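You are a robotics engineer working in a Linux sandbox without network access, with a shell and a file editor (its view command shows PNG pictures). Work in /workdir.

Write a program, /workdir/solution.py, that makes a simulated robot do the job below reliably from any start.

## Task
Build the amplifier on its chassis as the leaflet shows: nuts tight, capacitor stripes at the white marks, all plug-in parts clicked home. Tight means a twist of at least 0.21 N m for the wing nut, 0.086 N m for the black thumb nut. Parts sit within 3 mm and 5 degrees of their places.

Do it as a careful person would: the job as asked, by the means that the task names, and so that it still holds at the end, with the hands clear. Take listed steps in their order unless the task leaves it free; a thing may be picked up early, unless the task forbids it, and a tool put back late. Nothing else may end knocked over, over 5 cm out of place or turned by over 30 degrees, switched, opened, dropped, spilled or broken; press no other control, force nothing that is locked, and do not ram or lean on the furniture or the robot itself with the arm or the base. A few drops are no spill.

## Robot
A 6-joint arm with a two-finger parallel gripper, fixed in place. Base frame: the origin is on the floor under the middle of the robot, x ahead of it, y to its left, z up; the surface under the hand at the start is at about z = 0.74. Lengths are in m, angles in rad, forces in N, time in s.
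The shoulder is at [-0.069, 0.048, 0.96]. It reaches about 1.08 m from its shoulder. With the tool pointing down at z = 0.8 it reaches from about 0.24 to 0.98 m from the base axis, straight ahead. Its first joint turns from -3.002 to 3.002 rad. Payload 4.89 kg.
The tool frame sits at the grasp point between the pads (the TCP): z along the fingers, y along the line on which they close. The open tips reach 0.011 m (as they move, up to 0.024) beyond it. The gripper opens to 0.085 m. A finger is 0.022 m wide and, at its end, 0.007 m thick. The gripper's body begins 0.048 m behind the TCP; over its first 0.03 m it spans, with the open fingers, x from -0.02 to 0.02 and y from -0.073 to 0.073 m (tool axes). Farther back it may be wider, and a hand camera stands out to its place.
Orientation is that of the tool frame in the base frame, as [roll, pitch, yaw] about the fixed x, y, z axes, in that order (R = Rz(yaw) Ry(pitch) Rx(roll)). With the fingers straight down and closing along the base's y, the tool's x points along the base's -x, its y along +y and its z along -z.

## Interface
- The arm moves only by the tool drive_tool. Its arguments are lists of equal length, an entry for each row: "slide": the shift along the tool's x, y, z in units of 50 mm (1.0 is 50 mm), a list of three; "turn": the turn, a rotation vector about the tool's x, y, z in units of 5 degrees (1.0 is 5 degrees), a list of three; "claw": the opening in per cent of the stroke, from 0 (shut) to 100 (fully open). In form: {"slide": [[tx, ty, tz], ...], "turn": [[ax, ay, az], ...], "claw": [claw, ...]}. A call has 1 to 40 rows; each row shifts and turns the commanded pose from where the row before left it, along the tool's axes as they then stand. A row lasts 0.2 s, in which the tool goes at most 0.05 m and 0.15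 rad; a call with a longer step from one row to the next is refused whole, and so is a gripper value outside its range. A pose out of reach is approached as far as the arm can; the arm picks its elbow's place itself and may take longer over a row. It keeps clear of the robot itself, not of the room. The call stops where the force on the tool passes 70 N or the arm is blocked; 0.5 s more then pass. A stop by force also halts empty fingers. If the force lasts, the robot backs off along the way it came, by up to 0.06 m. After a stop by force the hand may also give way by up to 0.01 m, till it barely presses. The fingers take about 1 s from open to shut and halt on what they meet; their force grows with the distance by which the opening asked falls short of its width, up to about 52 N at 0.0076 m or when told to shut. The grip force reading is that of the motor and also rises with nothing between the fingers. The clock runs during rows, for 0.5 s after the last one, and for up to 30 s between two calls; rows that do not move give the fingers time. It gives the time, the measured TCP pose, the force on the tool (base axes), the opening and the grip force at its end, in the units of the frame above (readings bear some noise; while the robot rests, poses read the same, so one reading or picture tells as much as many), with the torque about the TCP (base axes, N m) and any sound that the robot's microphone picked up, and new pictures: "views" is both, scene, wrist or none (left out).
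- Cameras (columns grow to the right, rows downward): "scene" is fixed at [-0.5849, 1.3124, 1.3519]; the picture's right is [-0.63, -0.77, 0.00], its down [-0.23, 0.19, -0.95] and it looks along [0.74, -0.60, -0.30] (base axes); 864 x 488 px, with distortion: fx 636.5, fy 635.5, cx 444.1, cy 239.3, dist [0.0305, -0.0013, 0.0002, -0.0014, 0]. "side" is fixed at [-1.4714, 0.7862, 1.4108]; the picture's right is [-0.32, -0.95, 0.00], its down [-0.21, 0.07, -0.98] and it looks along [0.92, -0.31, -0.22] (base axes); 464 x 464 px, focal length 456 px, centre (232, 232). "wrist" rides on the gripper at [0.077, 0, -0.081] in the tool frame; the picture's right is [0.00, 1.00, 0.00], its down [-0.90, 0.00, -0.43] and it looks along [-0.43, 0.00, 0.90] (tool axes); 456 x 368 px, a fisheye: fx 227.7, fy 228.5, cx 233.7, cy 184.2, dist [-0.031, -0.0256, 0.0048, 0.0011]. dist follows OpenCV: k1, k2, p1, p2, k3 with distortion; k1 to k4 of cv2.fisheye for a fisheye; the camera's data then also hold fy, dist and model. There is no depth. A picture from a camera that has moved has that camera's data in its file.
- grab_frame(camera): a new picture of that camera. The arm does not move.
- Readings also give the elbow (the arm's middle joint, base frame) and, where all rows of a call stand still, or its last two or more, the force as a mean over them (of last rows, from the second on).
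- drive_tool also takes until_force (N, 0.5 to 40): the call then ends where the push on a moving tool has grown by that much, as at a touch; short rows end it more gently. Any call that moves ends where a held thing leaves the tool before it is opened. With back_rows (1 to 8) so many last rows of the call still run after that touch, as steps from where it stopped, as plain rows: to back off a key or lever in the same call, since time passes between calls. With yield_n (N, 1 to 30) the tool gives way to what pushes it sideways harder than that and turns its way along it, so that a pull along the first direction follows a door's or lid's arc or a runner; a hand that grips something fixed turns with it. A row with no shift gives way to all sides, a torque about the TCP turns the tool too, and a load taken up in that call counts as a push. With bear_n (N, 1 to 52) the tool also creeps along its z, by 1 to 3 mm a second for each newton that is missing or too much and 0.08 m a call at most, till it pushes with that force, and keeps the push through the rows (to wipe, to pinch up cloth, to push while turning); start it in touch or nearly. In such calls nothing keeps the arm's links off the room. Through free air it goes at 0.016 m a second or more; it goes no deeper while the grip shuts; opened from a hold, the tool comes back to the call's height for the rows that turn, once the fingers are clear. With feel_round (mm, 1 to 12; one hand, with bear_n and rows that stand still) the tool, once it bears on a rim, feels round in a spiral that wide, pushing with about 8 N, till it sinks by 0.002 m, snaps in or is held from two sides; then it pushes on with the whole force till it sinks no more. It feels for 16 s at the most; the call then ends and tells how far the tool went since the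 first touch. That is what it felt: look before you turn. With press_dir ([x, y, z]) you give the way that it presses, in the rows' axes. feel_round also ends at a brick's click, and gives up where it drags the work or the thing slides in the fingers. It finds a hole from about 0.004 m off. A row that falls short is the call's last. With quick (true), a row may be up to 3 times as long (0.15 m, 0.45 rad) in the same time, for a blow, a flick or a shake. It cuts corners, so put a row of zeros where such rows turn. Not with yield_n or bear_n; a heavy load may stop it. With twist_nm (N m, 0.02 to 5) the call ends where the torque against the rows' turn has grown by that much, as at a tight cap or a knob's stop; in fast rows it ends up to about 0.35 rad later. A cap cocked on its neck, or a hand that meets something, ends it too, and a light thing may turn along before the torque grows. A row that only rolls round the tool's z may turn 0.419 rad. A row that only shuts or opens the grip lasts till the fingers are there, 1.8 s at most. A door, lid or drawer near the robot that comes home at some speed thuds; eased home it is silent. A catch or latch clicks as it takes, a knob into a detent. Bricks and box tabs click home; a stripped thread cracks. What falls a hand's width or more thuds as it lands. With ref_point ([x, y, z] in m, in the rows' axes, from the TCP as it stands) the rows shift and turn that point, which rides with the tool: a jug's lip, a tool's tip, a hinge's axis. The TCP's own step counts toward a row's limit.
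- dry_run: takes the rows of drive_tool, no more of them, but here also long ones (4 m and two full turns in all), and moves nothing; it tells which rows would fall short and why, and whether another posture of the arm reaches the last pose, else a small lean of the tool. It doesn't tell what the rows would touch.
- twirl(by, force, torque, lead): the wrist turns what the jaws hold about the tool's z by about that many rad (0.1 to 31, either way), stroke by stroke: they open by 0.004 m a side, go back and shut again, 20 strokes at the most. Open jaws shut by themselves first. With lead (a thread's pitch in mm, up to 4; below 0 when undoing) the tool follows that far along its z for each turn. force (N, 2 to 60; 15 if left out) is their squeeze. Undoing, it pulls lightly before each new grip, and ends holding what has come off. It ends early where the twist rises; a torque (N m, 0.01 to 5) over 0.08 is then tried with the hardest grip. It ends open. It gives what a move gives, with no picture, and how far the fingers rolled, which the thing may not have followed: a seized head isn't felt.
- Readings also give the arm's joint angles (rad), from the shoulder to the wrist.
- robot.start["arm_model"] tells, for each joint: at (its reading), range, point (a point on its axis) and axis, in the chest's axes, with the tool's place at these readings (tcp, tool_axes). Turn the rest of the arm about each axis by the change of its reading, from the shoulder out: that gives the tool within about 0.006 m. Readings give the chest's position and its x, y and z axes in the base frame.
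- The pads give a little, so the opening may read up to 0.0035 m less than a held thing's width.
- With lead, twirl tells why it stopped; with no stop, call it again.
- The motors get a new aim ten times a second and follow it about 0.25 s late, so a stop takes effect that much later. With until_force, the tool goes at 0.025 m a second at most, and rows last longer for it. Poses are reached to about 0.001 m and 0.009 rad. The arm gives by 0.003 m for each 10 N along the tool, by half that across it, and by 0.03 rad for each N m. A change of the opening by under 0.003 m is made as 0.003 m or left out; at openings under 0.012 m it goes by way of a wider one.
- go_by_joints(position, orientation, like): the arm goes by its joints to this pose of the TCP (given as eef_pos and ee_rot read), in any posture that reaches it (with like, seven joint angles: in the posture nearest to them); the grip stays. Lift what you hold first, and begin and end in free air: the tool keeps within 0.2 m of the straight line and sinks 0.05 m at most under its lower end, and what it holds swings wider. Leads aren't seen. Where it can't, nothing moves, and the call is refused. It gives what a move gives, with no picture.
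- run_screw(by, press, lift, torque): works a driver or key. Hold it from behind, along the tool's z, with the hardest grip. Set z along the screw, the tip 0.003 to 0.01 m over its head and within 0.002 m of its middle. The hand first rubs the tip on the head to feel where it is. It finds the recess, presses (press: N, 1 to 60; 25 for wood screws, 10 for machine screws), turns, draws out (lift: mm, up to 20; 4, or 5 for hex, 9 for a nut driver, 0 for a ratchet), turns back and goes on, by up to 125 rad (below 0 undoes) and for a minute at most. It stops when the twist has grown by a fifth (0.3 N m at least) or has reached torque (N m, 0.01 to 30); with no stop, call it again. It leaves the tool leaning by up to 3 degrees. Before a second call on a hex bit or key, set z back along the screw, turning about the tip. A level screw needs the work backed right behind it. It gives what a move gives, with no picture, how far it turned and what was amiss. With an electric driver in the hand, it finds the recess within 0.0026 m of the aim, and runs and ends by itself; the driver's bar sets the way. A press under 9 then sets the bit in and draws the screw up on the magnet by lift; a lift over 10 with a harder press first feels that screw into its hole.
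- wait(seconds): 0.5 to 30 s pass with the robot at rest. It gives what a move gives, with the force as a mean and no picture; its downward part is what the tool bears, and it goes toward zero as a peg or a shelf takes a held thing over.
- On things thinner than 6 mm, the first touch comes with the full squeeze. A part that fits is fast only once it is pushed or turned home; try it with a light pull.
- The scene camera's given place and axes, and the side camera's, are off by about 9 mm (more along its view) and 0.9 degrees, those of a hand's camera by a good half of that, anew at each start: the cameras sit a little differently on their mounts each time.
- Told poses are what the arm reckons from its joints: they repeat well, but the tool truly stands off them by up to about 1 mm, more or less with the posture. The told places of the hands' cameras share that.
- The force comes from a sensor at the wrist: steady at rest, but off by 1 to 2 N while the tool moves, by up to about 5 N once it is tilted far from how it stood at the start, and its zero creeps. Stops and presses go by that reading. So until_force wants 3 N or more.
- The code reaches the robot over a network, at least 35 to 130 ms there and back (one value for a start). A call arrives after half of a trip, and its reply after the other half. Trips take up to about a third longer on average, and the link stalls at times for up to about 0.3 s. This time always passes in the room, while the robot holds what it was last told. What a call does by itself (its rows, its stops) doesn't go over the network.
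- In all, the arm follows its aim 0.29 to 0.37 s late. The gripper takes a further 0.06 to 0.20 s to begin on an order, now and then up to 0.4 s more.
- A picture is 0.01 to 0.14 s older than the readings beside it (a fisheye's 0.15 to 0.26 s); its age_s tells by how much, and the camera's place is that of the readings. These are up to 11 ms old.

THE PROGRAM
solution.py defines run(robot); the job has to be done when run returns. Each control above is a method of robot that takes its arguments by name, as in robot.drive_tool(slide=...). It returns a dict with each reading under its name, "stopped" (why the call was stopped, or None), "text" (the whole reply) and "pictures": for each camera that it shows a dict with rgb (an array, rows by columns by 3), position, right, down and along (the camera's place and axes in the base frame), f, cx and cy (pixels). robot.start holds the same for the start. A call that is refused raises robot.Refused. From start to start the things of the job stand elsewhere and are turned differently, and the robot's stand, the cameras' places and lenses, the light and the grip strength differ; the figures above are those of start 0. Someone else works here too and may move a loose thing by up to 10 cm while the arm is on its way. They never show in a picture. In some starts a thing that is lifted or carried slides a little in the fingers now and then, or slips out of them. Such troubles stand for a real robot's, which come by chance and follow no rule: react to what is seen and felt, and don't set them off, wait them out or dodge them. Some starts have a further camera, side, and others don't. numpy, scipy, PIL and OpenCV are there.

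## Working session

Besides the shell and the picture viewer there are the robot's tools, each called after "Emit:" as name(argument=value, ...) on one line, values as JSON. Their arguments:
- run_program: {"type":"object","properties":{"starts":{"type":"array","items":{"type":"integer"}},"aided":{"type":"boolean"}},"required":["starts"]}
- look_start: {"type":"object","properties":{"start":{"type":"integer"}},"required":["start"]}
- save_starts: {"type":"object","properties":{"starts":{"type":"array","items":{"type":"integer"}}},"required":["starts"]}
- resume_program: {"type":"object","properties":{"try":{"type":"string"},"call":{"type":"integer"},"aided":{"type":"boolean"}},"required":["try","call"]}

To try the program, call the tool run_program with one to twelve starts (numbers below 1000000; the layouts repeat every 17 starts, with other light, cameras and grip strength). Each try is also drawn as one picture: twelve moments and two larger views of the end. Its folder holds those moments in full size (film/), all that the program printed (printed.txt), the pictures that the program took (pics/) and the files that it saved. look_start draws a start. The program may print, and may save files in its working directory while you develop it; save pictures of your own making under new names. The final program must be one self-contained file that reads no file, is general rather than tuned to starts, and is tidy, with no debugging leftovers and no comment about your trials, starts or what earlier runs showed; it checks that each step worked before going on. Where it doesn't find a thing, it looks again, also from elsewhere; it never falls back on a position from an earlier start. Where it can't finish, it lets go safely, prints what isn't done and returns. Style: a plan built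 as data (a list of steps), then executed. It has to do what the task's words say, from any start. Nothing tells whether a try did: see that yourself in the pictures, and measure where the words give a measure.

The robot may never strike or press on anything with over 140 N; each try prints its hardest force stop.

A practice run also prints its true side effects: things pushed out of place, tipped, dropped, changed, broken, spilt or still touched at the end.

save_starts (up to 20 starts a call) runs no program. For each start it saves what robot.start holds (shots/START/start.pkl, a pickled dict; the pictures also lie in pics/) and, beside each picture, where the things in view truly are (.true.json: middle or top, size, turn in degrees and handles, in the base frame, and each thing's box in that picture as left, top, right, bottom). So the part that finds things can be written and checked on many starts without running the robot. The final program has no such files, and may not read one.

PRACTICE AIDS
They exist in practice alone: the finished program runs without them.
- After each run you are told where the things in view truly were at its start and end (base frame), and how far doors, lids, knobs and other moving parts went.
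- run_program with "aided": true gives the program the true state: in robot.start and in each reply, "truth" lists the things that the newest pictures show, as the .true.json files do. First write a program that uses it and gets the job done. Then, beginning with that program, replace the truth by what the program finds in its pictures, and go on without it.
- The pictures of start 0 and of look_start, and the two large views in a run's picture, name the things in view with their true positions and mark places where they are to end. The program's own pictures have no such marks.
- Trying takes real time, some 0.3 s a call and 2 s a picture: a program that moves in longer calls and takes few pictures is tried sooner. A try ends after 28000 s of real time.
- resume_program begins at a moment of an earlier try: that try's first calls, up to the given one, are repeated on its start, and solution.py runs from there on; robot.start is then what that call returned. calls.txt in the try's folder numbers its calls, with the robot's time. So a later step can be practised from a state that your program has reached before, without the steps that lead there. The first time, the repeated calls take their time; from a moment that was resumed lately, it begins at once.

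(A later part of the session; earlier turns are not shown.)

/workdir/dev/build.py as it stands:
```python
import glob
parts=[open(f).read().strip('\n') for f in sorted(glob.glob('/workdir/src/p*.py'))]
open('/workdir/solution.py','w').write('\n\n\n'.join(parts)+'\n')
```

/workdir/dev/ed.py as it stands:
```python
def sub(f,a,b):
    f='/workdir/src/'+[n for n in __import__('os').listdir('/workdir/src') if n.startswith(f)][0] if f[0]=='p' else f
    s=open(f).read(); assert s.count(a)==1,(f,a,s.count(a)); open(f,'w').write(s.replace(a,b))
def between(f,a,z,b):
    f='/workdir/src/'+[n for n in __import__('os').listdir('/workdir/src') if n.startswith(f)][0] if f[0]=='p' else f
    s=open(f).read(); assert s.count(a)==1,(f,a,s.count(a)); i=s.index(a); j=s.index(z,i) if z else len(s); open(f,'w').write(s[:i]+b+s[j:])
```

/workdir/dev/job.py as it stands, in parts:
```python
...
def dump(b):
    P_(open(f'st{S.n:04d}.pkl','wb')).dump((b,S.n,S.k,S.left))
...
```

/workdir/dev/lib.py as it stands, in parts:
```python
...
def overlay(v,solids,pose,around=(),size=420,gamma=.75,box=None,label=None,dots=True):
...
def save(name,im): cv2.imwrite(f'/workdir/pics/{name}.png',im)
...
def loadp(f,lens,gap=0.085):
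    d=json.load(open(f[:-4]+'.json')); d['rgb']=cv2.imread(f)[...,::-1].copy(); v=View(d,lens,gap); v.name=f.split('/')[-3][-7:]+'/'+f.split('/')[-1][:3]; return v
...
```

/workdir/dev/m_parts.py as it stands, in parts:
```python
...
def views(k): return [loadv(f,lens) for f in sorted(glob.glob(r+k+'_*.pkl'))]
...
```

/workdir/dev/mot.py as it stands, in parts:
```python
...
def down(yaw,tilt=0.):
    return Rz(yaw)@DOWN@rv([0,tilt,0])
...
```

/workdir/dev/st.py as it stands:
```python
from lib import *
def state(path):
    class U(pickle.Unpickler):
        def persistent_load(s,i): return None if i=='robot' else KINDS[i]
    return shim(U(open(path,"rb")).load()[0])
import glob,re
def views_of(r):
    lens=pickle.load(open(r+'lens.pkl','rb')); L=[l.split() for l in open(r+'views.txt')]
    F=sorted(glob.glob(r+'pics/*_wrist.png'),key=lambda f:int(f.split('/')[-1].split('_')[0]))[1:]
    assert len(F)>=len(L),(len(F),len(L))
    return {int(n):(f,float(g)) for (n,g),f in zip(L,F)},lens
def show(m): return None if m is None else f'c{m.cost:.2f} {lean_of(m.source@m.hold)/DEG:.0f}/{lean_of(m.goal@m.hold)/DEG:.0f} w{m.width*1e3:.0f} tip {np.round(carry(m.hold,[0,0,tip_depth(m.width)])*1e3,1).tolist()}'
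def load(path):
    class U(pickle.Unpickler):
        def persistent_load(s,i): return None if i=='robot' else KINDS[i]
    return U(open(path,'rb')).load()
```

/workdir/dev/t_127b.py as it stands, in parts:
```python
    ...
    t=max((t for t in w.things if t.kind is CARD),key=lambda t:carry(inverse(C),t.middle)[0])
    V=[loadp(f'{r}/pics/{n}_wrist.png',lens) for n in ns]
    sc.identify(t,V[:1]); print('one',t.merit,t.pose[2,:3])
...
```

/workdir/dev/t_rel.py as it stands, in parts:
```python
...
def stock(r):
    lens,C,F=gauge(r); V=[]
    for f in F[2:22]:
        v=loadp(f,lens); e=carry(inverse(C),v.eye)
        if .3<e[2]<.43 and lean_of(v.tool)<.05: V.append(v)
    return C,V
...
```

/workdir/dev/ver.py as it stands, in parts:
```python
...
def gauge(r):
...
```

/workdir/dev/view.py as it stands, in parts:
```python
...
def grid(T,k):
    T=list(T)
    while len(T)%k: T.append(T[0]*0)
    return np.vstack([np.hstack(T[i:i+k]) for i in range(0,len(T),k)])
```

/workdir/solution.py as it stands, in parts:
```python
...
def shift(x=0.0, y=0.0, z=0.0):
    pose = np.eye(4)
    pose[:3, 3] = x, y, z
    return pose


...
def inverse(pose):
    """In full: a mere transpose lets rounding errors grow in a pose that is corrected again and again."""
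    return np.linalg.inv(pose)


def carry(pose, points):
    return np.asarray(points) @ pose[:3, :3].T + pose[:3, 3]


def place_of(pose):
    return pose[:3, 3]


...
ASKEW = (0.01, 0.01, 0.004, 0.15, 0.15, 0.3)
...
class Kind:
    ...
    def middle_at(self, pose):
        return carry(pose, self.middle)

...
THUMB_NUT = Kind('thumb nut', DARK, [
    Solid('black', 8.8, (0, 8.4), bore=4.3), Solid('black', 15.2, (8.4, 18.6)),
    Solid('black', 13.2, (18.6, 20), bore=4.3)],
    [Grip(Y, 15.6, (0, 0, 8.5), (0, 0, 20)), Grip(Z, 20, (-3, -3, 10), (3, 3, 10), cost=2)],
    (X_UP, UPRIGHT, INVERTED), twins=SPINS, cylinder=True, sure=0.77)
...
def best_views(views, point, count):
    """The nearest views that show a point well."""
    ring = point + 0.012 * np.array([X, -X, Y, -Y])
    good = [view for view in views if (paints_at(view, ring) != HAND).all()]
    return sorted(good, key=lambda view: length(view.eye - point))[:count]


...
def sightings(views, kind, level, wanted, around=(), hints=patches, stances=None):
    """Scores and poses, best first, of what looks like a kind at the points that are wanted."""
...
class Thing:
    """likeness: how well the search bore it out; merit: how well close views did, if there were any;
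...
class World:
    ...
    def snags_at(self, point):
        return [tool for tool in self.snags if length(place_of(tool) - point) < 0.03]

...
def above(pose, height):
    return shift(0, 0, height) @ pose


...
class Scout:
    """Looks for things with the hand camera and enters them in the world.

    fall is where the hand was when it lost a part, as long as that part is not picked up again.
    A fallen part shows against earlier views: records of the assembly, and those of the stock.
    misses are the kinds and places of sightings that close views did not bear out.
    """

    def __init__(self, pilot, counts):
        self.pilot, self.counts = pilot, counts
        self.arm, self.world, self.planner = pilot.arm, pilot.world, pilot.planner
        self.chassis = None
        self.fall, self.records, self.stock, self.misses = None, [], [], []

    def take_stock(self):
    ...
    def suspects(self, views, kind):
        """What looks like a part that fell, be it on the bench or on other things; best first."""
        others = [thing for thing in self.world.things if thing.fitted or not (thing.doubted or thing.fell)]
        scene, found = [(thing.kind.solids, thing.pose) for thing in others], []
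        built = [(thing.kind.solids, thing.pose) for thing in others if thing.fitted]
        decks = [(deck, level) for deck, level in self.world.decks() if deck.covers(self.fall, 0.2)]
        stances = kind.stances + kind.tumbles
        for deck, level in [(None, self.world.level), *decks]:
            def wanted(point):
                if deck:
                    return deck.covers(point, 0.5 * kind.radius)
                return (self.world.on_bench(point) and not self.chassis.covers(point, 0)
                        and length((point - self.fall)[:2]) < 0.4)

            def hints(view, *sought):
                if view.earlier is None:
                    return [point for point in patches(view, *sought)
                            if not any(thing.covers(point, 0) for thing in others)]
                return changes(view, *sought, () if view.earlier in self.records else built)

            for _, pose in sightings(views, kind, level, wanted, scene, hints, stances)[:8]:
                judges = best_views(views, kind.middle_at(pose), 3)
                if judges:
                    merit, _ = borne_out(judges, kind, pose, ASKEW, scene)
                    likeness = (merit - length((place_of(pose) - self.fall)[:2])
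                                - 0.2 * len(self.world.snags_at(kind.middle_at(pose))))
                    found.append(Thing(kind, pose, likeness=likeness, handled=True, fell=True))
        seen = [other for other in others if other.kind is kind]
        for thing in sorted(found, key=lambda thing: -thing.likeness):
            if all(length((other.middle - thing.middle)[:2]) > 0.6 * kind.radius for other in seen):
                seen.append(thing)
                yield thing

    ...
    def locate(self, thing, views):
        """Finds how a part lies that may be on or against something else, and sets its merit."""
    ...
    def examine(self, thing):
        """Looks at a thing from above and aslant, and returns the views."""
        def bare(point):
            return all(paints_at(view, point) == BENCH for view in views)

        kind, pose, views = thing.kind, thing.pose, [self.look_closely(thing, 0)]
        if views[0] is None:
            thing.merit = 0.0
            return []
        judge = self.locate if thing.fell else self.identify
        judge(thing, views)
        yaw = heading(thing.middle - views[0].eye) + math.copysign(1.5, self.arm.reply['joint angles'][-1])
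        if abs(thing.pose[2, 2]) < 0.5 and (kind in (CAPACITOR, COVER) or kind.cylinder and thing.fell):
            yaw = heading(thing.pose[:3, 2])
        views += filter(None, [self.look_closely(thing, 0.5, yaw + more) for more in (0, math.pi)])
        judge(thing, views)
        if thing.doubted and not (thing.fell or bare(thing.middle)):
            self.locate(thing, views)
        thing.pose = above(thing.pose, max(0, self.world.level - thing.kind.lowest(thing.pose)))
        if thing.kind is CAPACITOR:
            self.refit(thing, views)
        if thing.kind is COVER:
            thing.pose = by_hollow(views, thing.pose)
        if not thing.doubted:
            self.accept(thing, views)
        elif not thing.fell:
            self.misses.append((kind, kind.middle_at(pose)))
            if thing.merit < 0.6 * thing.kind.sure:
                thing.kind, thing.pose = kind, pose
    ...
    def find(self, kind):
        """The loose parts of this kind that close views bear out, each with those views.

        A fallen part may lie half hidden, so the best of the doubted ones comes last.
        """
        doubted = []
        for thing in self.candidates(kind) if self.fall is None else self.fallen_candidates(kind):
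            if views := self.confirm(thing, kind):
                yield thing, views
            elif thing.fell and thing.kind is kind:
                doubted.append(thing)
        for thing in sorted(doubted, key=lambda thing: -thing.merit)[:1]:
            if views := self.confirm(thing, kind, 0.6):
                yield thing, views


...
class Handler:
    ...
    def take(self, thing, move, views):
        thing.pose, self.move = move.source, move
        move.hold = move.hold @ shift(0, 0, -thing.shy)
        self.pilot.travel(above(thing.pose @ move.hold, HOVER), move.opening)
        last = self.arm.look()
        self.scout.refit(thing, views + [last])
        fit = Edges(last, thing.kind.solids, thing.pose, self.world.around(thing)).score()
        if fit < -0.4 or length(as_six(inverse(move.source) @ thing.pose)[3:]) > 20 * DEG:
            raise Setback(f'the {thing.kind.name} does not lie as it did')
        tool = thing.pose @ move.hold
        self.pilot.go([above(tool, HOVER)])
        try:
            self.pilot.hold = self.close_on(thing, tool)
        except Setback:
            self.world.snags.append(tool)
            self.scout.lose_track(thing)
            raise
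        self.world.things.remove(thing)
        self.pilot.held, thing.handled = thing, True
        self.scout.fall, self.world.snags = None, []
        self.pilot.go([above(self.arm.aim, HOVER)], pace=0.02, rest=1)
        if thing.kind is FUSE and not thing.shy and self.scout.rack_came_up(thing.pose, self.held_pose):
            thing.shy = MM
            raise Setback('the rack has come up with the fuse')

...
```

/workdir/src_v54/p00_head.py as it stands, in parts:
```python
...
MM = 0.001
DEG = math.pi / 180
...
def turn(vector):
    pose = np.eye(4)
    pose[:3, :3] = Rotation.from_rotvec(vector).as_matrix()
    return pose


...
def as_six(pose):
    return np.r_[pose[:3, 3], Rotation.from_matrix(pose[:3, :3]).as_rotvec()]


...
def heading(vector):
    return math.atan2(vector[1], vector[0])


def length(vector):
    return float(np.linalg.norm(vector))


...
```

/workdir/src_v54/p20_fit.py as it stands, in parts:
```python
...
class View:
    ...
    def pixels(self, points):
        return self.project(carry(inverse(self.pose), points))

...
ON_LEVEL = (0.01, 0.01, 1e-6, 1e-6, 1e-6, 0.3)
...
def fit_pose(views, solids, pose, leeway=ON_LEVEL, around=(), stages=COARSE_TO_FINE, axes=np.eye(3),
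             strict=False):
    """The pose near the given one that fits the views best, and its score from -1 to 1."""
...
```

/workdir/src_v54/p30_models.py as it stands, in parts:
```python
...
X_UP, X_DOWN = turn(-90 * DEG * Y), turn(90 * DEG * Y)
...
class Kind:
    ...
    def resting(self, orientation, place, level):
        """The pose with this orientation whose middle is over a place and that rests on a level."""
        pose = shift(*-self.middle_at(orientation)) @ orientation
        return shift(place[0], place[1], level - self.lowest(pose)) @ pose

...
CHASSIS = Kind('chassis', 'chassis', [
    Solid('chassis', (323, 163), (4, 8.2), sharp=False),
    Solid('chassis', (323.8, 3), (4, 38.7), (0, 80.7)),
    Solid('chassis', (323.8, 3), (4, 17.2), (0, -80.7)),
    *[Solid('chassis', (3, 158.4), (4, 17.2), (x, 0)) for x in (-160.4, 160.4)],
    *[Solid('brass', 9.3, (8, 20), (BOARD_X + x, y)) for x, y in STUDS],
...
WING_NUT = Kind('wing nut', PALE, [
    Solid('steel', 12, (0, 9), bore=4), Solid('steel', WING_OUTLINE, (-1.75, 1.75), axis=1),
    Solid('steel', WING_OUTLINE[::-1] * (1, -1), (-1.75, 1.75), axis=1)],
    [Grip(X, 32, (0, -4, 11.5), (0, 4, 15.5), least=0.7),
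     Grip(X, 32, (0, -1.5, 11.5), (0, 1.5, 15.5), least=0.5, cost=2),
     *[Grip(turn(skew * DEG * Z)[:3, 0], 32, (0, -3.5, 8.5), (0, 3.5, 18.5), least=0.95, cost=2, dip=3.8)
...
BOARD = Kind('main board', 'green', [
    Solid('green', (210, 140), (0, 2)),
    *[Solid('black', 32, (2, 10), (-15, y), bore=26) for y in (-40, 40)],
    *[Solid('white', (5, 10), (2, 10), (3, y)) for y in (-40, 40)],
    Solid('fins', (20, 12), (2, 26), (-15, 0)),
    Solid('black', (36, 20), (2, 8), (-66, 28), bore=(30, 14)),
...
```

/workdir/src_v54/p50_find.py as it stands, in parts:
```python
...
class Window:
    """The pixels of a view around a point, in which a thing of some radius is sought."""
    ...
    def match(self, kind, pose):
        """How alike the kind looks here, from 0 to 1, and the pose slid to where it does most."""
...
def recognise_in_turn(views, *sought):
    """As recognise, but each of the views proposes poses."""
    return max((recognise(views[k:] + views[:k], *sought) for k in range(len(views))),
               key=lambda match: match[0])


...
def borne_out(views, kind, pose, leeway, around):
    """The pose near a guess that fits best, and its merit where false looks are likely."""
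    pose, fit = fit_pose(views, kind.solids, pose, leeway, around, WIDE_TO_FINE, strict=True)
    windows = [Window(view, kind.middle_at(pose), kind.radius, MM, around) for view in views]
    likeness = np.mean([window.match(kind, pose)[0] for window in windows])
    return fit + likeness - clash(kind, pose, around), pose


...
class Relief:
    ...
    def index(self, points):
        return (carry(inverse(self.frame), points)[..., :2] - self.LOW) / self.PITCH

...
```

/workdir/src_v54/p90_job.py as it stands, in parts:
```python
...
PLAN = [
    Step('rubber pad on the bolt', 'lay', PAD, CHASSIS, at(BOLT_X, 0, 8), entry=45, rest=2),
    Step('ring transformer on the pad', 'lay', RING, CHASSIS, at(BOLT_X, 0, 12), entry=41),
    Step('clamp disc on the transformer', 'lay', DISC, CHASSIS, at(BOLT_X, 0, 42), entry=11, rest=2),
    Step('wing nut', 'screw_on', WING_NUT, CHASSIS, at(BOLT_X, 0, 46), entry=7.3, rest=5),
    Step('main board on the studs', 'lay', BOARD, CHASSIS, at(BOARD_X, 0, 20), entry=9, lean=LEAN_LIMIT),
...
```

View /workdir/pics/s161.png

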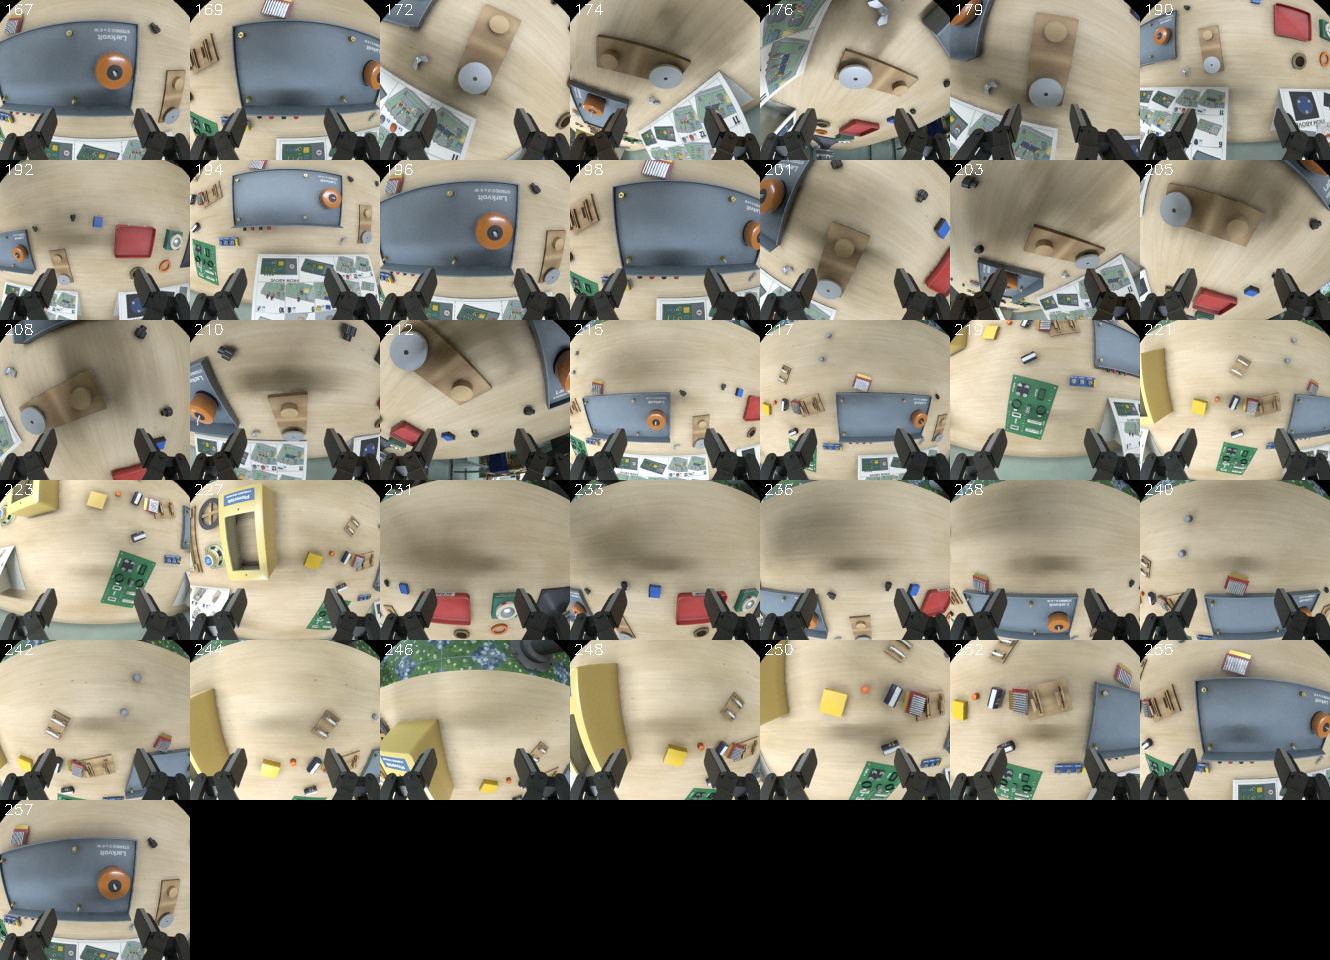

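View /workdir/pics/s157.png

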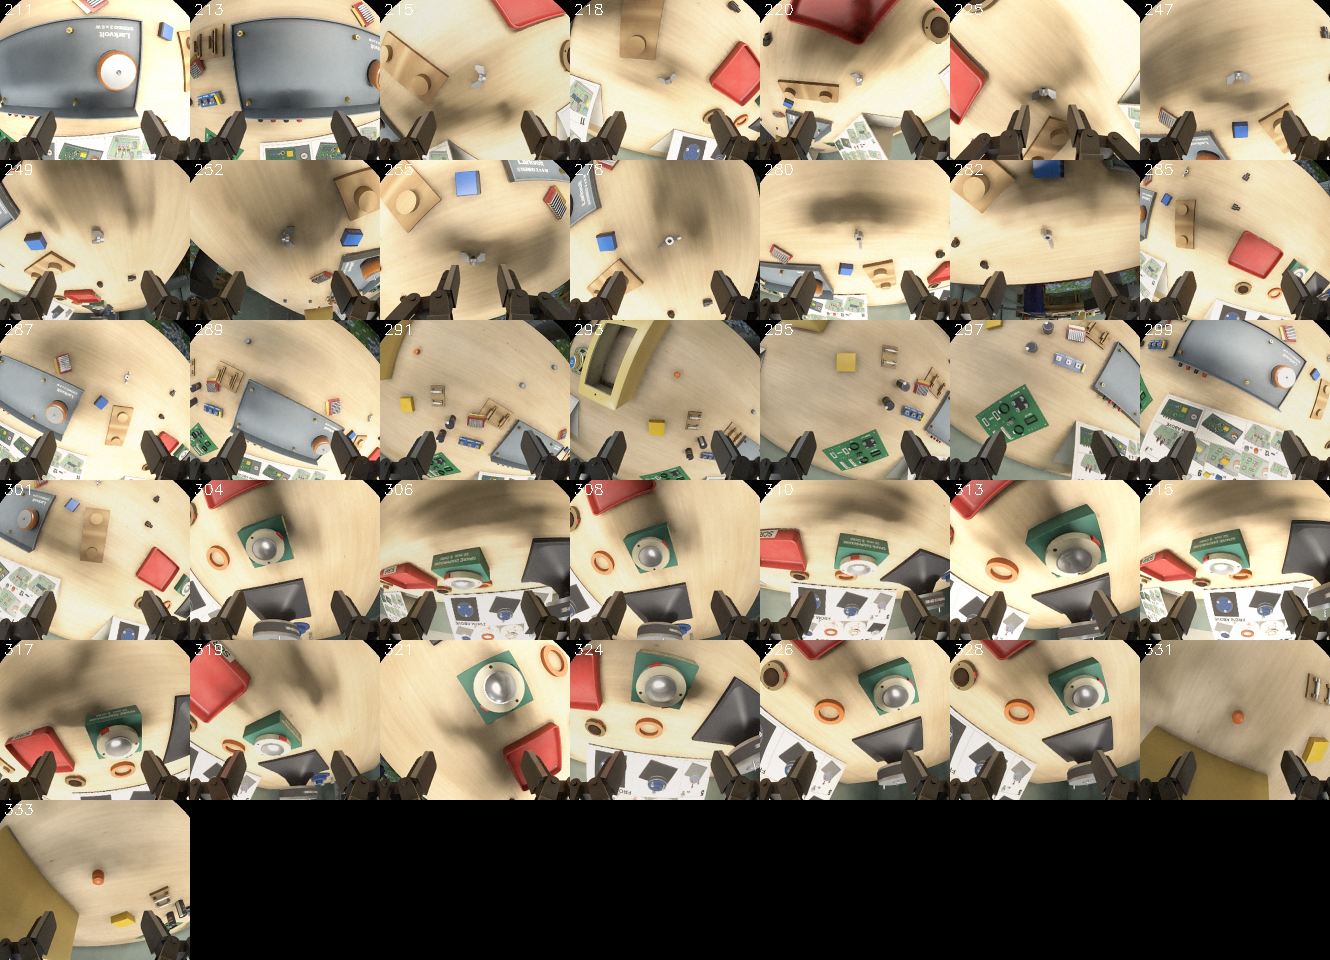

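```bash
cd /workdir/dev && cat > w157.py <<'E'
from ver import *
r='/workdir/runs/078_start157'
lens,C,F=gauge(r); print(as_six(lens.error),C[2,3]); pickle.dump((lens.error,C),open('g157.pkl','wb'))
p=np.array([.236,.576,.748]); T=[]
groups=[]; cur=[]
for f in F:
    n=int(os.path.basename(f).split('_')[0])
    if n<278: continue
    d=json.load(open(f[:-4]+'.json'))
    ok=length(np.array(d['position'])-p)<.23 and length(loadp(f,lens).pixels(p)-(232,163))<25
    cur=cur+[f] if ok else []
    if len(cur)==3: groups.append(cur); cur=[]
print([os.path.basename(g[0])[:4] for g in groups])
for g in groups[:2]:
    vs=[loadp(f,lens) for f in g]; found=[]
    for st in WING_NUT.stances:
        l,P=recognise_in_turn(vs,WING_NUT,p,C[2,3],.008,(),[st]); P,f=fit_pose(vs,WING_NUT.solids,P)
        print(round(l,2),round(f,2),np.round(P[2,:3],1),round(heading(P[:3,0])/DEG)); found.append((l+f,P))
    P=found[-1][1]
    print('borne',borne_out(vs,WING_NUT,P,ON_LEVEL,())[0])
    Q,f=fit_pose(vs,WING_NUT.solids,WING_NUT.resting(turn(57*DEG*Z),p,C[2,3])); print('true seed',f,heading(Q[:3,0])/DEG,[Window(v,p,WING_NUT.radius,MM).match(WING_NUT,Q)[0] for v in vs])
    T+=[overlay(v,WING_NUT.solids,P,size=220,gamma=1) for v in vs]+[overlay(v,WING_NUT.solids,Q,size=220,gamma=1,dots=False) for v in vs]
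save('w157',grid(T,6))
E
time python w157.py
```

```text
[-0.0007  0.0044  0.0136  0.0009 -0.0039  0.0095] 0.7404856524190098
['278_', '384_', '453_', '509_', '579_', '630_', '692_', '747_', '803_', '845_', '900_', '944_', '999_', '1042', '1110', '1152', '1221', '1251', '1312', '1353', '1408']
0.26 -0.56 [-0.3  1.   0. ] -128
0.25 -0.57 [0.3 1.  0. ] -120
0.25 -0.58 [-0.  1.  0.] -124
0.26 -0.55 [ 0.   0.8 -0.6] -115
0.33 -0.12 [-0.  0.  1.] 56
borne 0.21640573800141596
true seed -0.12039082663424622 55.64543529848473 [0.48240361457718706, 0.3009224232854546, 0.2430814726842243]
0.27 -0.5 [-0.3  1.   0. ] -126
0.25 -0.54 [0.3 1.  0. ] -120
0.26 -0.52 [0. 1. 0.] -122
0.26 -0.52 [ 0.   0.8 -0.6] -117
0.34 -0.11 [0. 0. 1.] 56
borne 0.23687872649543495
true seed -0.11193233960717186 55.85291692650179 [0.48151544246913147, 0.2879013048143708, 0.2745190196036944]
real	0m10.694s
user	0m7.622s
sys	0m0.233s
```

View /workdir/pics/w157.png

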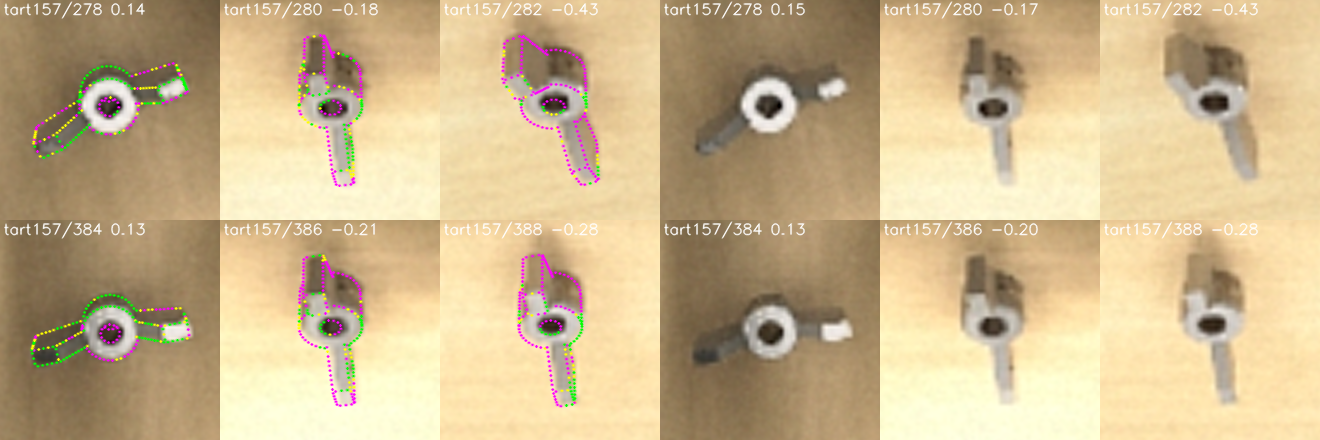

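```bash
cd /workdir/dev && python - <<'E'
from ed import *
sub('p75','''    fall is where the hand was when it lost a part, as long as that part is not picked up again.
    A fallen part shows against earlier views: records of the assembly, and those of the stock.
''','''    fall is where the hand was when it lost a part, as long as that part is not picked up again.
    A fallen part shows against earlier views (records of the assembly, and those of the stock),
    unless it has dropped back to its origin, the pose from which it was taken.
''')
sub('p75','''        self.chassis = None
''','''        self.chassis = self.origin = None
''')
sub('p75','''        stances = kind.stances + kind.tumbles
        for deck, level in [(None''','''        stances, poses = kind.stances + kind.tumbles, [self.origin]
        for deck, level in [(None''')
between('p75','''            for _, pose in sightings(views, kind, level, wanted, scene, hints, stances)[:8]:''','''        seen = [other for''','''            poses += [pose for _, pose in sightings(views, kind, level, wanted, scene, hints, stances)[:8]]
        for pose in poses:
            if judges := best_views(views, kind.middle_at(pose), 3):
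                merit, _ = borne_out(judges, kind, pose, ASKEW, scene)
                likeness = (merit - length((place_of(pose) - self.fall)[:2])
                            - 0.2 * len(self.world.snags_at(kind.middle_at(pose))))
                if pose is not self.origin or merit > 0.3:
                    found.append(Thing(kind, pose, likeness=likeness, handled=True, fell=True))
''')
sub('p75','''        """Looks at a thing from above and aslant, and returns the views."""
''','''        """Looks at a thing from above and aslant, and returns the views.

        It speaks for a part that shows poorly if it is found where it was put down.
        """
''')
sub('p75','''            self.locate(thing, views)
        thing.pose = above(''','''            self.locate(thing, views)
            if thing.handled and length((thing.middle - kind.middle_at(pose))[:2]) < 0.008:
                thing.merit += 0.25
        thing.pose = above(''')
sub('p75','''        A fallen part may lie half hidden, so the best of the doubted ones comes last.''','''        A part may lie half hidden or in glare, so the best of the doubted ones comes last.''')
sub('p75','''            elif thing.fell and thing.kind is kind:''','''            elif thing.kind is kind and (thing.fell or thing.merit >= 0.6 * kind.sure):''')
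sub('p80','''        thing.pose, self.move = move.source, move
''','''        thing.pose, self.scout.origin, self.move = move.source, move.source, move
''')
E
cd .. && python dev/build.py && awk 'length>110' solution.py; python -m py_compile solution.py && cp solution.py keep/solution_v55.bak && rm -rf src_v55 && cp -r src src_v55 && grep -n "\.fall\b.*=\|lose_track" solution.py && echo '
PLAN = PLAN[:4]' >> solution.py
```

```text
1777:        self.fall, self.records, self.stock, self.misses = None, [], [], []
1870:    def lose_track(self, thing):
1872:        thing.fell, self.fall = True, thing.middle
2212:                self.scout.lose_track(thing)
2230:            self.scout.lose_track(thing)
2234:        self.scout.fall, self.world.snags = None, []
2356:        self.scout.lose_track(part)
2365:            self.scout.lose_track(part)
2372:            self.pilot.held, self.scout.fall = None, place_of(self.arm.pose)
```

Emit:
run_program(starts=[157,161], aided=true)

```text
start 157: the program ran to its end; ended at 1155 s after 475 calls; force stops 0; side effects: none; picture: runs/079_start157/film.png
truly, at the start (base frame, m): rubber pad middle [0.274, 0.678, 0.762], turned -25.0 degrees; ring transformer middle [0.203, 0.608, 0.755], turned 113.0 degrees; clamp disc middle [0.31, 0.756, 0.762], turned -25.0 degrees; green main board middle [0.956, 0.499, 0.753], turned 10.0 degrees; wing nut middle [0.284, 0.834, 0.746], turned 4.0 degrees; black thumb nut middle [0.096, 0.652, 0.748], turned -140.0 degrees; black thumb nut middle [0.144, 0.723, 0.748], turned 135.0 degrees; yellow fuse cover middle [0.888, 0.202, 0.749], turned -19.0 degrees; blue relay middle [0.32, 0.623, 0.746], turned -147.0 degrees; striped capacitor middle [0.816, 0.33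, 0.76], turned 8.0 degrees; striped capacitor middle [0.767, 0.293, 0.76], turned -80.0 degrees; red amplifier card middle [0.384, 0.494, 0.747], turned 174.0 degrees; red amplifier card middle [0.701, 0.317, 0.75], turned 42.0 degrees; blue control board middle [0.741, 0.391, 0.755], turned -35.0 degrees; grey ribbed knob middle [0.551, 0.252, 0.748], turned -53.0 degrees; disc rest middle [0.292, 0.717, 0.75], turned -25.0 degrees
truly, at the end (base frame, m): rubber pad middle [0.439, 0.606, 0.75], turned -54.0 degrees; ring transformer middle [0.439, 0.607, 0.767], turned 97.0 degrees; clamp disc middle [0.439, 0.607, 0.784], turned -26.0 degrees; green main board middle [0.956, 0.499, 0.753], turned 10.0 degrees; wing nut middle [0.439, 0.606, 0.794], turned -97.0 degrees; black thumb nut middle [0.096, 0.652, 0.748], turned -140.0 degrees; black thumb nut middle [0.144, 0.723, 0.748], turned 135.0 degrees; white ceramic fuse middle [0.786, 0.231, 0.753], turned -21.0 degrees; yellow fuse cover middle [0.888, 0.202, 0.749], turned -19.0 degrees; blue relay middle [0.32, 0.623, 0.746], turned -147.0 degrees; striped capacitor middle [0.816, 0.33, 0.76], turned 8.0 degrees; striped capacitor middle [0.767, 0.293, 0.76], turned -80.0 degrees; red amplifier card middle [0.384, 0.494, 0.747], turned 174.0 degrees; red amplifier card middle [0.701, 0.317, 0.75], turned 42.0 degrees; blue control board middle [0.741, 0.391, 0.755], turned -35.0 degrees; grey ribbed knob middle [0.551, 0.252, 0.748], turned -53.0 degrees
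Done: rubber pad on the bolt.
Done: ring transformer on the pad.
Done: clamp disc on the transformer.
Done: wing nut.
The amplifier is built.

start 161: the program ran to its end; ended at 671 s after 352 calls; force stops 0; side effects: none; picture: runs/079_start161/film.png
truly, at the start (base frame, m): rubber pad middle [0.313, 0.695, 0.762], turned -38.0 degrees; ring transformer middle [0.1, 0.587, 0.755], turned -149.0 degrees; clamp disc middle [0.366, 0.763, 0.762], turned -38.0 degrees; green main board middle [0.908, 0.396, 0.753], turned 29.0 degrees; wing nut middle [0.448, 0.712, 0.746], turned -170.0 degrees; black thumb nut middle [0.29, 0.569, 0.748], turned -86.0 degrees; black thumb nut middle [0.179, 0.646, 0.748], turned 42.0 degrees; white ceramic fuse middle [0.605, 0.132, 0.753], turned -76.0 degrees; yellow fuse cover middle [0.796, 0.129, 0.749], turned -62.0 degrees; blue relay middle [0.137, 0.706, 0.746], turned -141.0 degrees; striped capacitor middle [0.705, 0.199, 0.752], turned -68.0 degrees; striped capacitor middle [0.781, 0.286, 0.752], turned -112.0 degrees; red amplifier card middle [0.467, 0.348, 0.747], turned 28.0 degrees; red amplifier card middle [0.681, 0.24, 0.753], turned -30.0 degrees; blue control board middle [0.719, 0.443, 0.755], turned -46.0 degrees; grey ribbed knob middle [0.498, 0.214, 0.748], turned -112.0 degrees
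truly, at the end (base frame, m): rubber pad middle [0.403, 0.571, 0.75], turned -11.0 degrees; ring transformer middle [0.404, 0.571, 0.767], turned -179.0 degrees; clamp disc middle [0.404, 0.571, 0.784], turned -71.0 degrees; green main board middle [0.908, 0.396, 0.753], turned 29.0 degrees; wing nut middle [0.403, 0.57, 0.794], turned -88.0 degrees; black thumb nut middle [0.29, 0.569, 0.748], turned -86.0 degrees; black thumb nut middle [0.179, 0.646, 0.748], turned 42.0 degrees; yellow fuse cover middle [0.796, 0.129, 0.749], turned -62.0 degrees; blue relay middle [0.137, 0.706, 0.746], turned -141.0 degrees; striped capacitor middle [0.705, 0.199, 0.752], turned -68.0 degrees; striped capacitor middle [0.781, 0.286, 0.752], turned -112.0 degrees; red amplifier card middle [0.467, 0.348, 0.747], turned 28.0 degrees; red amplifier card middle [0.681, 0.24, 0.753], turned -30.0 degrees; blue control board middle [0.719, 0.443, 0.755], turned -46.0 degrees; grey ribbed knob middle [0.498, 0.214, 0.748], turned -112.0 degrees; grey ribbed knob middle [0.432, 0.179, 0.748], turned 0.0 degrees
Done: rubber pad on the bolt.
Done: ring transformer on the pad.
Setback: the arm stopped: stopped in row 4: the held thing left the tool; the commanded pose is now the measured one.
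Done: clamp disc on the transformer.
Done: wing nut.
The amplifier is built.
```

```bash
cd /workdir && cp keep/solution_v55.bak solution.py && tail -9 solution.py
```

```text
def run(robot):
    builder, left = Builder(robot, PLAN), list(PLAN)
    if builder.attempt(builder.scout.take_stock, times=2):
        while left and builder.attempt(builder.do, left[0]):
            print(f'Done: {left.pop(0).name}.')
    builder.leave()
    print('Not done: ' + ', '.join(step.name for step in left) + '.' if left else 'The amplifier is built.')
```

Emit:
run_program(starts=[163,165,167,169], aided=false)

```text
start 163: the program ran to its end; ended at 5007 s after 1872 calls; force stops 0; side effects: none; picture: runs/080_start163/film.png
truly, at the start (base frame, m): rubber pad middle [0.111, 0.675, 0.762], turned -41.0 degrees; ring transformer middle [0.252, 0.64, 0.755], turned -37.0 degrees; clamp disc middle [0.168, 0.739, 0.762], turned -41.0 degrees; green main board middle [0.836, 0.477, 0.753], turned -37.0 degrees; wing nut middle [0.449, 0.685, 0.746], turned -109.0 degrees; black thumb nut middle [0.229, 0.507, 0.748], turned -153.0 degrees; black thumb nut middle [-0.009, 0.621, 0.748], turned 144.0 degrees; white ceramic fuse middle [0.739, 0.264, 0.753], turned -38.0 degrees; white ceramic fuse middle [0.759, 0.289, 0.753], turned -38.0 degrees; yellow fuse cover middle [0.804, 0.228, 0.749], turned -153.0 degrees; blue relay middle [0.131, 0.87, 0.746], turned -165.0 degrees; striped capacitor middle [0.713, 0.182, 0.752], turned 77.0 degrees; striped capacitor middle [0.651, 0.435, 0.752], turned 32.0 degrees; red amplifier card middle [0.503, 0.201, 0.747], turned -33.0 degrees; red amplifier card middle [0.463, 0.253, 0.747], turned 83.0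 degrees; blue control board middle [0.616, 0.362, 0.755], turned 92.0 degrees
truly, at the end (base frame, m): rubber pad middle [0.331, 0.57, 0.75], turned -26.0 degrees; ring transformer middle [0.332, 0.571, 0.767], turned -52.0 degrees; clamp disc middle [0.332, 0.571, 0.784], turned -71.0 degrees; green main board middle [0.449, 0.454, 0.773], turned -45.0 degrees; wing nut middle [0.332, 0.57, 0.794], turned 97.0 degrees; black thumb nut middle [0.293, 0.475, 0.747], turned 103.0 degrees; black thumb nut middle [0.424, 0.565, 0.772], turned -15.0 degrees; yellow fuse cover middle [0.804, 0.228, 0.749], turned -153.0 degrees; blue relay middle [0.131, 0.87, 0.746], turned -165.0 degrees; striped capacitor middle [0.713, 0.182, 0.752], turned 77.0 degrees; striped capacitor middle [0.651, 0.435, 0.752], turned 32.0 degrees; red amplifier card middle [0.503, 0.201, 0.747], turned -33.0 degrees; red amplifier card middle [0.463, 0.253, 0.747], turned 83.0 degrees; blue control board middle [0.616, 0.362, 0.755], turned 92.0 degrees; grey ribbed knob middle [0.688, 0.132, 0.748], turned -33.0 degrees; grey ribbed knob middle [0.85, 0.187, 0.748], turned -128.0 degrees
Done: rubber pad on the bolt.
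Done: ring transformer on the pad.
Done: clamp disc on the transformer.
Done: wing nut.
Done: main board on the studs.
Done: back thumb nut.
Setback: the arm stopped: stopped in row 9: the held thing left the tool; the commanded pose is now the measured one.
Setback: no thumb nut is to be seen with room to grip it.
Setback: no thumb nut is to be seen with room to grip it.
Setback: no thumb nut is to be seen with room to grip it.
Setback: no thumb nut is to be seen with room to grip it.
Setback: no thumb nut is to be seen with room to grip it.
Setback: no thumb nut is to be seen with room to grip it.
Setback: no thumb nut is to be seen with room to grip it.
Setback: no thumb nut is to be seen with room to grip it.
Setback: no thumb nut is to be seen with room to grip it.
Not done: front thumb nut, back fuse, front fuse, relay, fuse cover, back capacitor, front capacitor, left amplifier card, right amplifier card, control board, left grey knob, middle grey knob, orange knob.

start 165: the program ran to its end; ended at 2820 s after 1524 calls; force stops 0; side effects: none; picture: runs/080_start165/film.png
truly, at the start (base frame, m): rubber pad middle [0.112, 0.638, 0.762], turned -59.0 degrees; ring transformer middle [0.263, 0.284, 0.755], turned 4.0 degrees; clamp disc middle [0.185, 0.683, 0.762], turned -59.0 degrees; green main board middle [0.795, 0.31, 0.753], turned -138.0 degrees; wing nut middle [0.406, 0.635, 0.746], turned 20.0 degrees; black thumb nut middle [0.211, 0.613, 0.748], turned 51.0 degrees; black thumb nut middle [0.268, 0.642, 0.748], turned -63.0 degrees; yellow fuse cover middle [0.733, 0.069, 0.749], turned -32.0 degrees; blue relay middle [0.262, 0.744, 0.746], turned -146.0 degrees; striped capacitor middle [0.518, 0.077,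 0.752], turned -62.0 degrees; striped capacitor middle [0.596, 0.1, 0.752], turned 71.0 degrees; red amplifier card middle [0.249, 0.4, 0.747], turned 43.0 degrees; red amplifier card middle [0.681, 0.222, 0.747], turned 6.0 degrees; blue control board middle [0.657, 0.347, 0.755], turned -137.0 degrees; orange ribbed knob middle [0.471, 0.16, 0.748], turned 85.0 degrees; amplifier chassis middle [0.421, 0.421, 0.767], turned -45.0 degrees
truly, at the end (base frame, m): rubber pad middle [0.333, 0.499, 0.75], turned -45.0 degrees; ring transformer middle [0.333, 0.499, 0.767], turned 19.0 degrees; clamp disc middle [0.333, 0.5, 0.784], turned -89.0 degrees; green main board middle [0.45, 0.383, 0.773], turned -45.0 degrees; wing nut middle [0.333, 0.499, 0.794], turned -95.0 degrees; black thumb nut middle [0.425, 0.494, 0.772], turned -18.0 degrees; black thumb nut middle [0.474, 0.272, 0.772], turned 103.0 degrees; yellow fuse cover middle [0.382, 0.408, 0.772], turned -45.0 degrees; blue relay middle [0.423, 0.449, 0.776], turned 135.0 degrees; striped capacitor middle [0.412, 0.365, 0.782], turned -46.0 degrees; striped capacitor middle [0.468, 0.421, 0.782], turned -43.0 degrees; red amplifier card middle [0.496, 0.38, 0.784], turned -46.0 degrees; red amplifier card middle [0.522, 0.353, 0.784], turned -45.0 degrees; blue control board middle [0.459, 0.326, 0.778], turned -45.0 degrees; grey ribbed knob middle [0.445, 0.34, 0.792], turned 77.0 degrees; grey ribbed knob middle [0.462, 0.323, 0.792], turned 52.0 degrees
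Done: rubber pad on the bolt.
Done: ring transformer on the pad.
Done: clamp disc on the transformer.
Done: wing nut.
Done: main board on the studs.
Done: back thumb nut.
Done: front thumb nut.
Done: back fuse.
Done: front fuse.
Done: relay.
Done: fuse cover.
Done: back capacitor.
Done: front capacitor.
Done: left amplifier card.
Done: right amplifier card.
Done: control board.
Done: left grey knob.
Done: middle grey knob.
Setback: the orange knob stopped -3.9 mm over its seat.
Done: orange knob.
The amplifier is built.

start 167: the program ran to its end; ended at 2586 s after 1366 calls; force stops 0; side effects: none; picture: runs/080_start167/film.png
truly, at the start (base frame, m): rubber pad middle [0.12, 0.582, 0.762], turned -44.0 degrees; ring transformer middle [0.29, 0.796, 0.755], turned -180.0 degrees; clamp disc middle [0.18, 0.645, 0.762], turned -44.0 degrees; green main board middle [0.818, 0.35, 0.753], turned -158.0 degrees; wing nut middle [0.163, 0.494, 0.746], turned 69.0 degrees; black thumb nut middle [0.068, 0.616, 0.748], turned -27.0 degrees; black thumb nut middle [0.197, 0.768, 0.75], turned -11.0 degrees; yellow fuse cover middle [0.717, 0.189, 0.749], turned 146.0 degrees; blue relay middle [0.237, 0.682, 0.746], turned -168.0 degrees; striped capacitor middle [0.61, 0.002, 0.752], turned 173.0 degrees; striped capacitor middle [0.56, 0.066, 0.752], turned 68.0 degrees; red amplifier card middle [0.289, 0.326, 0.747], turned -86.0 degrees; red amplifier card middle [0.543, 0.485, 0.747], turned -39.0 degrees; blue control board middle [0.329, 0.211, 0.755], turned 129.0 degrees; grey ribbed knob middle [0.555, -0.104, 0.748], turned 76.0 degrees; grey ribbed knob middle [0.446, 0.196, 0.748], turned 103.0 degrees
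truly, at the end (base frame, m): rubber pad middle [0.333, 0.5, 0.75], turned -27.0 degrees; ring transformer middle [0.333, 0.5, 0.767], turned 165.0 degrees; clamp disc middle [0.333, 0.5, 0.784], turned -74.0 degrees; green main board middle [0.449, 0.384, 0.773], turned -45.0 degrees; wing nut middle [0.332, 0.5, 0.794], turned -82.0 degrees; black thumb nut middle [0.424, 0.494, 0.772], turned -164.0 degrees; black thumb nut middle [0.474, 0.272, 0.772], turned -121.0 degrees; yellow fuse cover middle [0.381, 0.409, 0.772], turned 135.0 degrees; blue relay middle [0.422, 0.45, 0.776], turned -45.0 degrees; striped capacitor middle [0.467, 0.422, 0.782], turned -44.0 degrees; striped capacitor middle [0.41, 0.366, 0.782], turned -45.0 degrees; red amplifier card middle [0.521, 0.354, 0.784], turned -45.0 degrees; red amplifier card middle [0.494, 0.381, 0.784], turned -45.0 degrees; blue control board middle [0.458, 0.327, 0.778], turned -45.0 degrees; grey ribbed knob middle [0.461, 0.323, 0.792], turned 94.0 degrees; grey ribbed knob middle [0.443, 0.341, 0.792], turned 87.0 degrees
Done: rubber pad on the bolt.
Done: ring transformer on the pad.
Done: clamp disc on the transformer.
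Done: wing nut.
Done: main board on the studs.
Done: back thumb nut.
Done: front thumb nut.
Done: back fuse.
Done: front fuse.
Done: relay.
Done: fuse cover.
Done: back capacitor.
Done: front capacitor.
Done: left amplifier card.
Done: right amplifier card.
Done: control board.
Done: left grey knob.
Done: middle grey knob.
Done: orange knob.
The amplifier is built.

start 169: the program ran to its end; ended at 2929 s after 1460 calls; force stops 0; side effects: none; picture: runs/080_start169/film.png
truly, at the start (base frame, m): rubber pad middle [0.464, 0.327, 0.762], turned -92.0 degrees; ring transformer middle [0.383, -0.145, 0.755], turned -94.0 degrees; clamp disc middle [0.55, 0.324, 0.762], turned -92.0 degrees; green main board middle [0.812, -0.285, 0.753], turned 175.0 degrees; wing nut middle [0.674, 0.129, 0.746], turned 108.0 degrees; black thumb nut middle [0.296, 0.348, 0.748], turned 165.0 degrees; black thumb nut middle [0.624, 0.277, 0.75], turned -118.0 degrees; white ceramic fuse middle [0.477, -0.469, 0.753], turned -83.0 degrees; white ceramic fuse middle [0.509, -0.465, 0.753], turned -83.0 degrees; yellow fuse cover middle [0.718, -0.477, 0.749], turned -133.0 degrees; blue relay middle [0.682, 0.204, 0.746], turned 138.0 degrees; striped capacitor middle [0.397, -0.306, 0.752], turned -23.0 degrees; striped capacitor middle [0.611, -0.282, 0.752], turned 16.0 degrees; red amplifier card middle [0.408, 0.017, 0.747], turned -111.0 degrees; red amplifier card middle [0.675, -0.158, 0.747], turned -6.0 degrees; blue control board middle [0.509, -0.377, 0.755], turned -26.0 degrees
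truly, at the end (base frame, m): rubber pad middle [0.538, 0.119, 0.75], turned -168.0 degrees; ring transformer middle [0.538, 0.119, 0.767], turned -49.0 degrees; clamp disc middle [0.538, 0.119, 0.784], turned -106.0 degrees; green main board middle [0.539, -0.047, 0.773], turned -90.0 degrees; wing nut middle [0.538, 0.119, 0.794], turned -143.0 degrees; black thumb nut middle [0.599, 0.05, 0.772], turned -108.0 degrees; black thumb nut middle [0.478, -0.142, 0.772], turned 143.0 degrees; yellow fuse cover middle [0.509, 0.019, 0.772], turned 180.0 degrees; blue relay middle [0.567, 0.019, 0.776], turned -90.0 degrees; striped capacitor middle [0.499, -0.032, 0.782], turned -88.0 degrees; striped capacitor middle [0.579, -0.032, 0.782], turned -87.0 degrees; red amplifier card middle [0.569, -0.118, 0.784], turned -90.0 degrees; red amplifier card middle [0.569, -0.08, 0.784], turned -90.0 degrees; blue control board middle [0.505, -0.093, 0.778], turned -90.0 degrees; grey ribbed knob middle [0.505, -0.073, 0.792], turned -158.0 degrees; grey ribbed knob middle [0.505, -0.098, 0.792], turned 112.0 degrees
Done: rubber pad on the bolt.
Done: ring transformer on the pad.
Done: clamp disc on the transformer.
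Done: wing nut.
Done: main board on the studs.
Setback: the arm stopped: stopped in row 20: the held thing left the tool; the commanded pose is now the measured one.
Done: back thumb nut.
Done: front thumb nut.
Done: back fuse.
Done: front fuse.
Done: relay.
Done: fuse cover.
Done: back capacitor.
Done: front capacitor.
Done: left amplifier card.
Done: right amplifier card.
Done: control board.
Done: left grey knob.
Done: middle grey knob.
Done: orange knob.
The amplifier is built.
```

```bash
cd /workdir/dev && cmp ../solution.py ../keep/solution_v55.bak; cat > t163.py <<'E'
from ver import *
r='/workdir/runs/080_start163'
lens,C,F=gauge(r); p=np.array([.293,.475,.747]); print(carry(inverse(C),p)*1e3); T=[]; G_=[]; cur=[]
for f in F:
    n=int(os.path.basename(f).split('_')[0])
    if n<600: continue
    d=json.load(open(f[:-4]+'.json'))
    ok=length(np.array(d['position'])-p)<.23 and length(loadp(f,lens).pixels(p)-(232,163))<30
    cur=cur+[f] if ok else []
    if len(cur)==3: G_.append(cur); cur=[]
print([os.path.basename(g[0])[:4] for g in G_])
S=[f for g in G_[:1] for f in g] or [f for f in F[-150:] if length(np.array(json.load(open(f[:-4]+'.json'))['position'])-p)<.3][:3]
for f in S:
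    v=loadp(f,lens); T.append(overlay(v,THUMB_NUT.solids,shift(*p),box=(v.pixels(p),60),size=330,dots=False))
save('t163',grid(T,3))
E
timeout 60 python t163.py
```

```text
[-78.4691 -95.2846   6.8986]
['719_', '819_', '838_', '845_', '862_', '961_', '980_', '987_', '1004', '1096', '1139', '1238', '1280', '1378', '1420', '1512', '1554', '1651', '1670', '1678', '1694', '1787', '1829', '1928', '1947']
```

View /workdir/pics/t163.png

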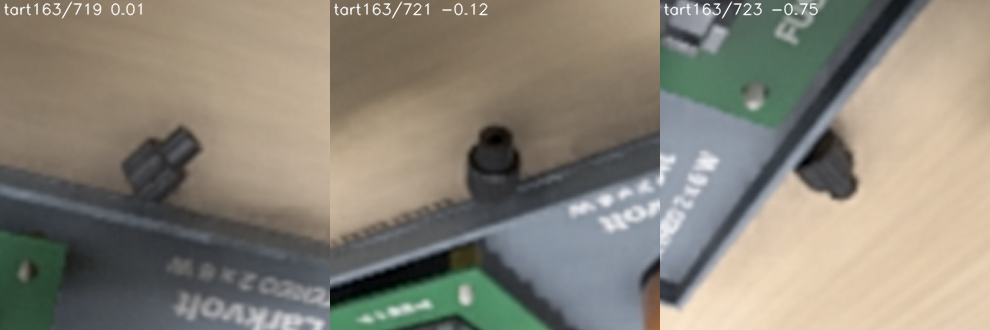

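```bash
cd /workdir/dev && stat -c '%y %n' ../runs/080_*/film.png ../runs/079_*/film.png | cut -c12-19,36-; cat > t163b.py <<'E'
from ver import *
r='/workdir/runs/080_start163'
lens,C,F=gauge(r); p=np.array([.293,.475,.747]); A=[(CHASSIS.solids,C),(BOARD.solids,C@PLAN[4].seat)]
for n in (719,819):
    i=F.index(f'{r}/pics/{n}_wrist.png'); vs=[loadp(f,lens) for f in F[i:i+3]]
    l,P=recognise_in_turn(vs,THUMB_NUT,p,C[2,3],.01,A,[X_UP]); m,P=borne_out(vs,THUMB_NUT,P,ON_LEVEL,A); print(n,round(m,2),THUMB_NUT.middle_at(P))
E
timeout 40 python t163b.py
```

```text
00:00:00 ../runs/080_start163/film.png
00:00:00 ../runs/080_start165/film.png
00:00:00 ../runs/080_start167/film.png
00:00:00 ../runs/080_start169/film.png
00:00:00 ../runs/079_start157/film.png
00:00:00 ../runs/079_start161/film.png
719 0.84 [0.2924 0.4742 0.7477]
819 0.51 [0.2937 0.4741 0.7477]
```

```bash
cd /workdir && cat > solution.py <<'E'
import sys; sys.path.insert(0,'/workdir/dev')
import lib
def run(robot):
    robot.wait(seconds=0.5)
E
```

```text
(no output)
```

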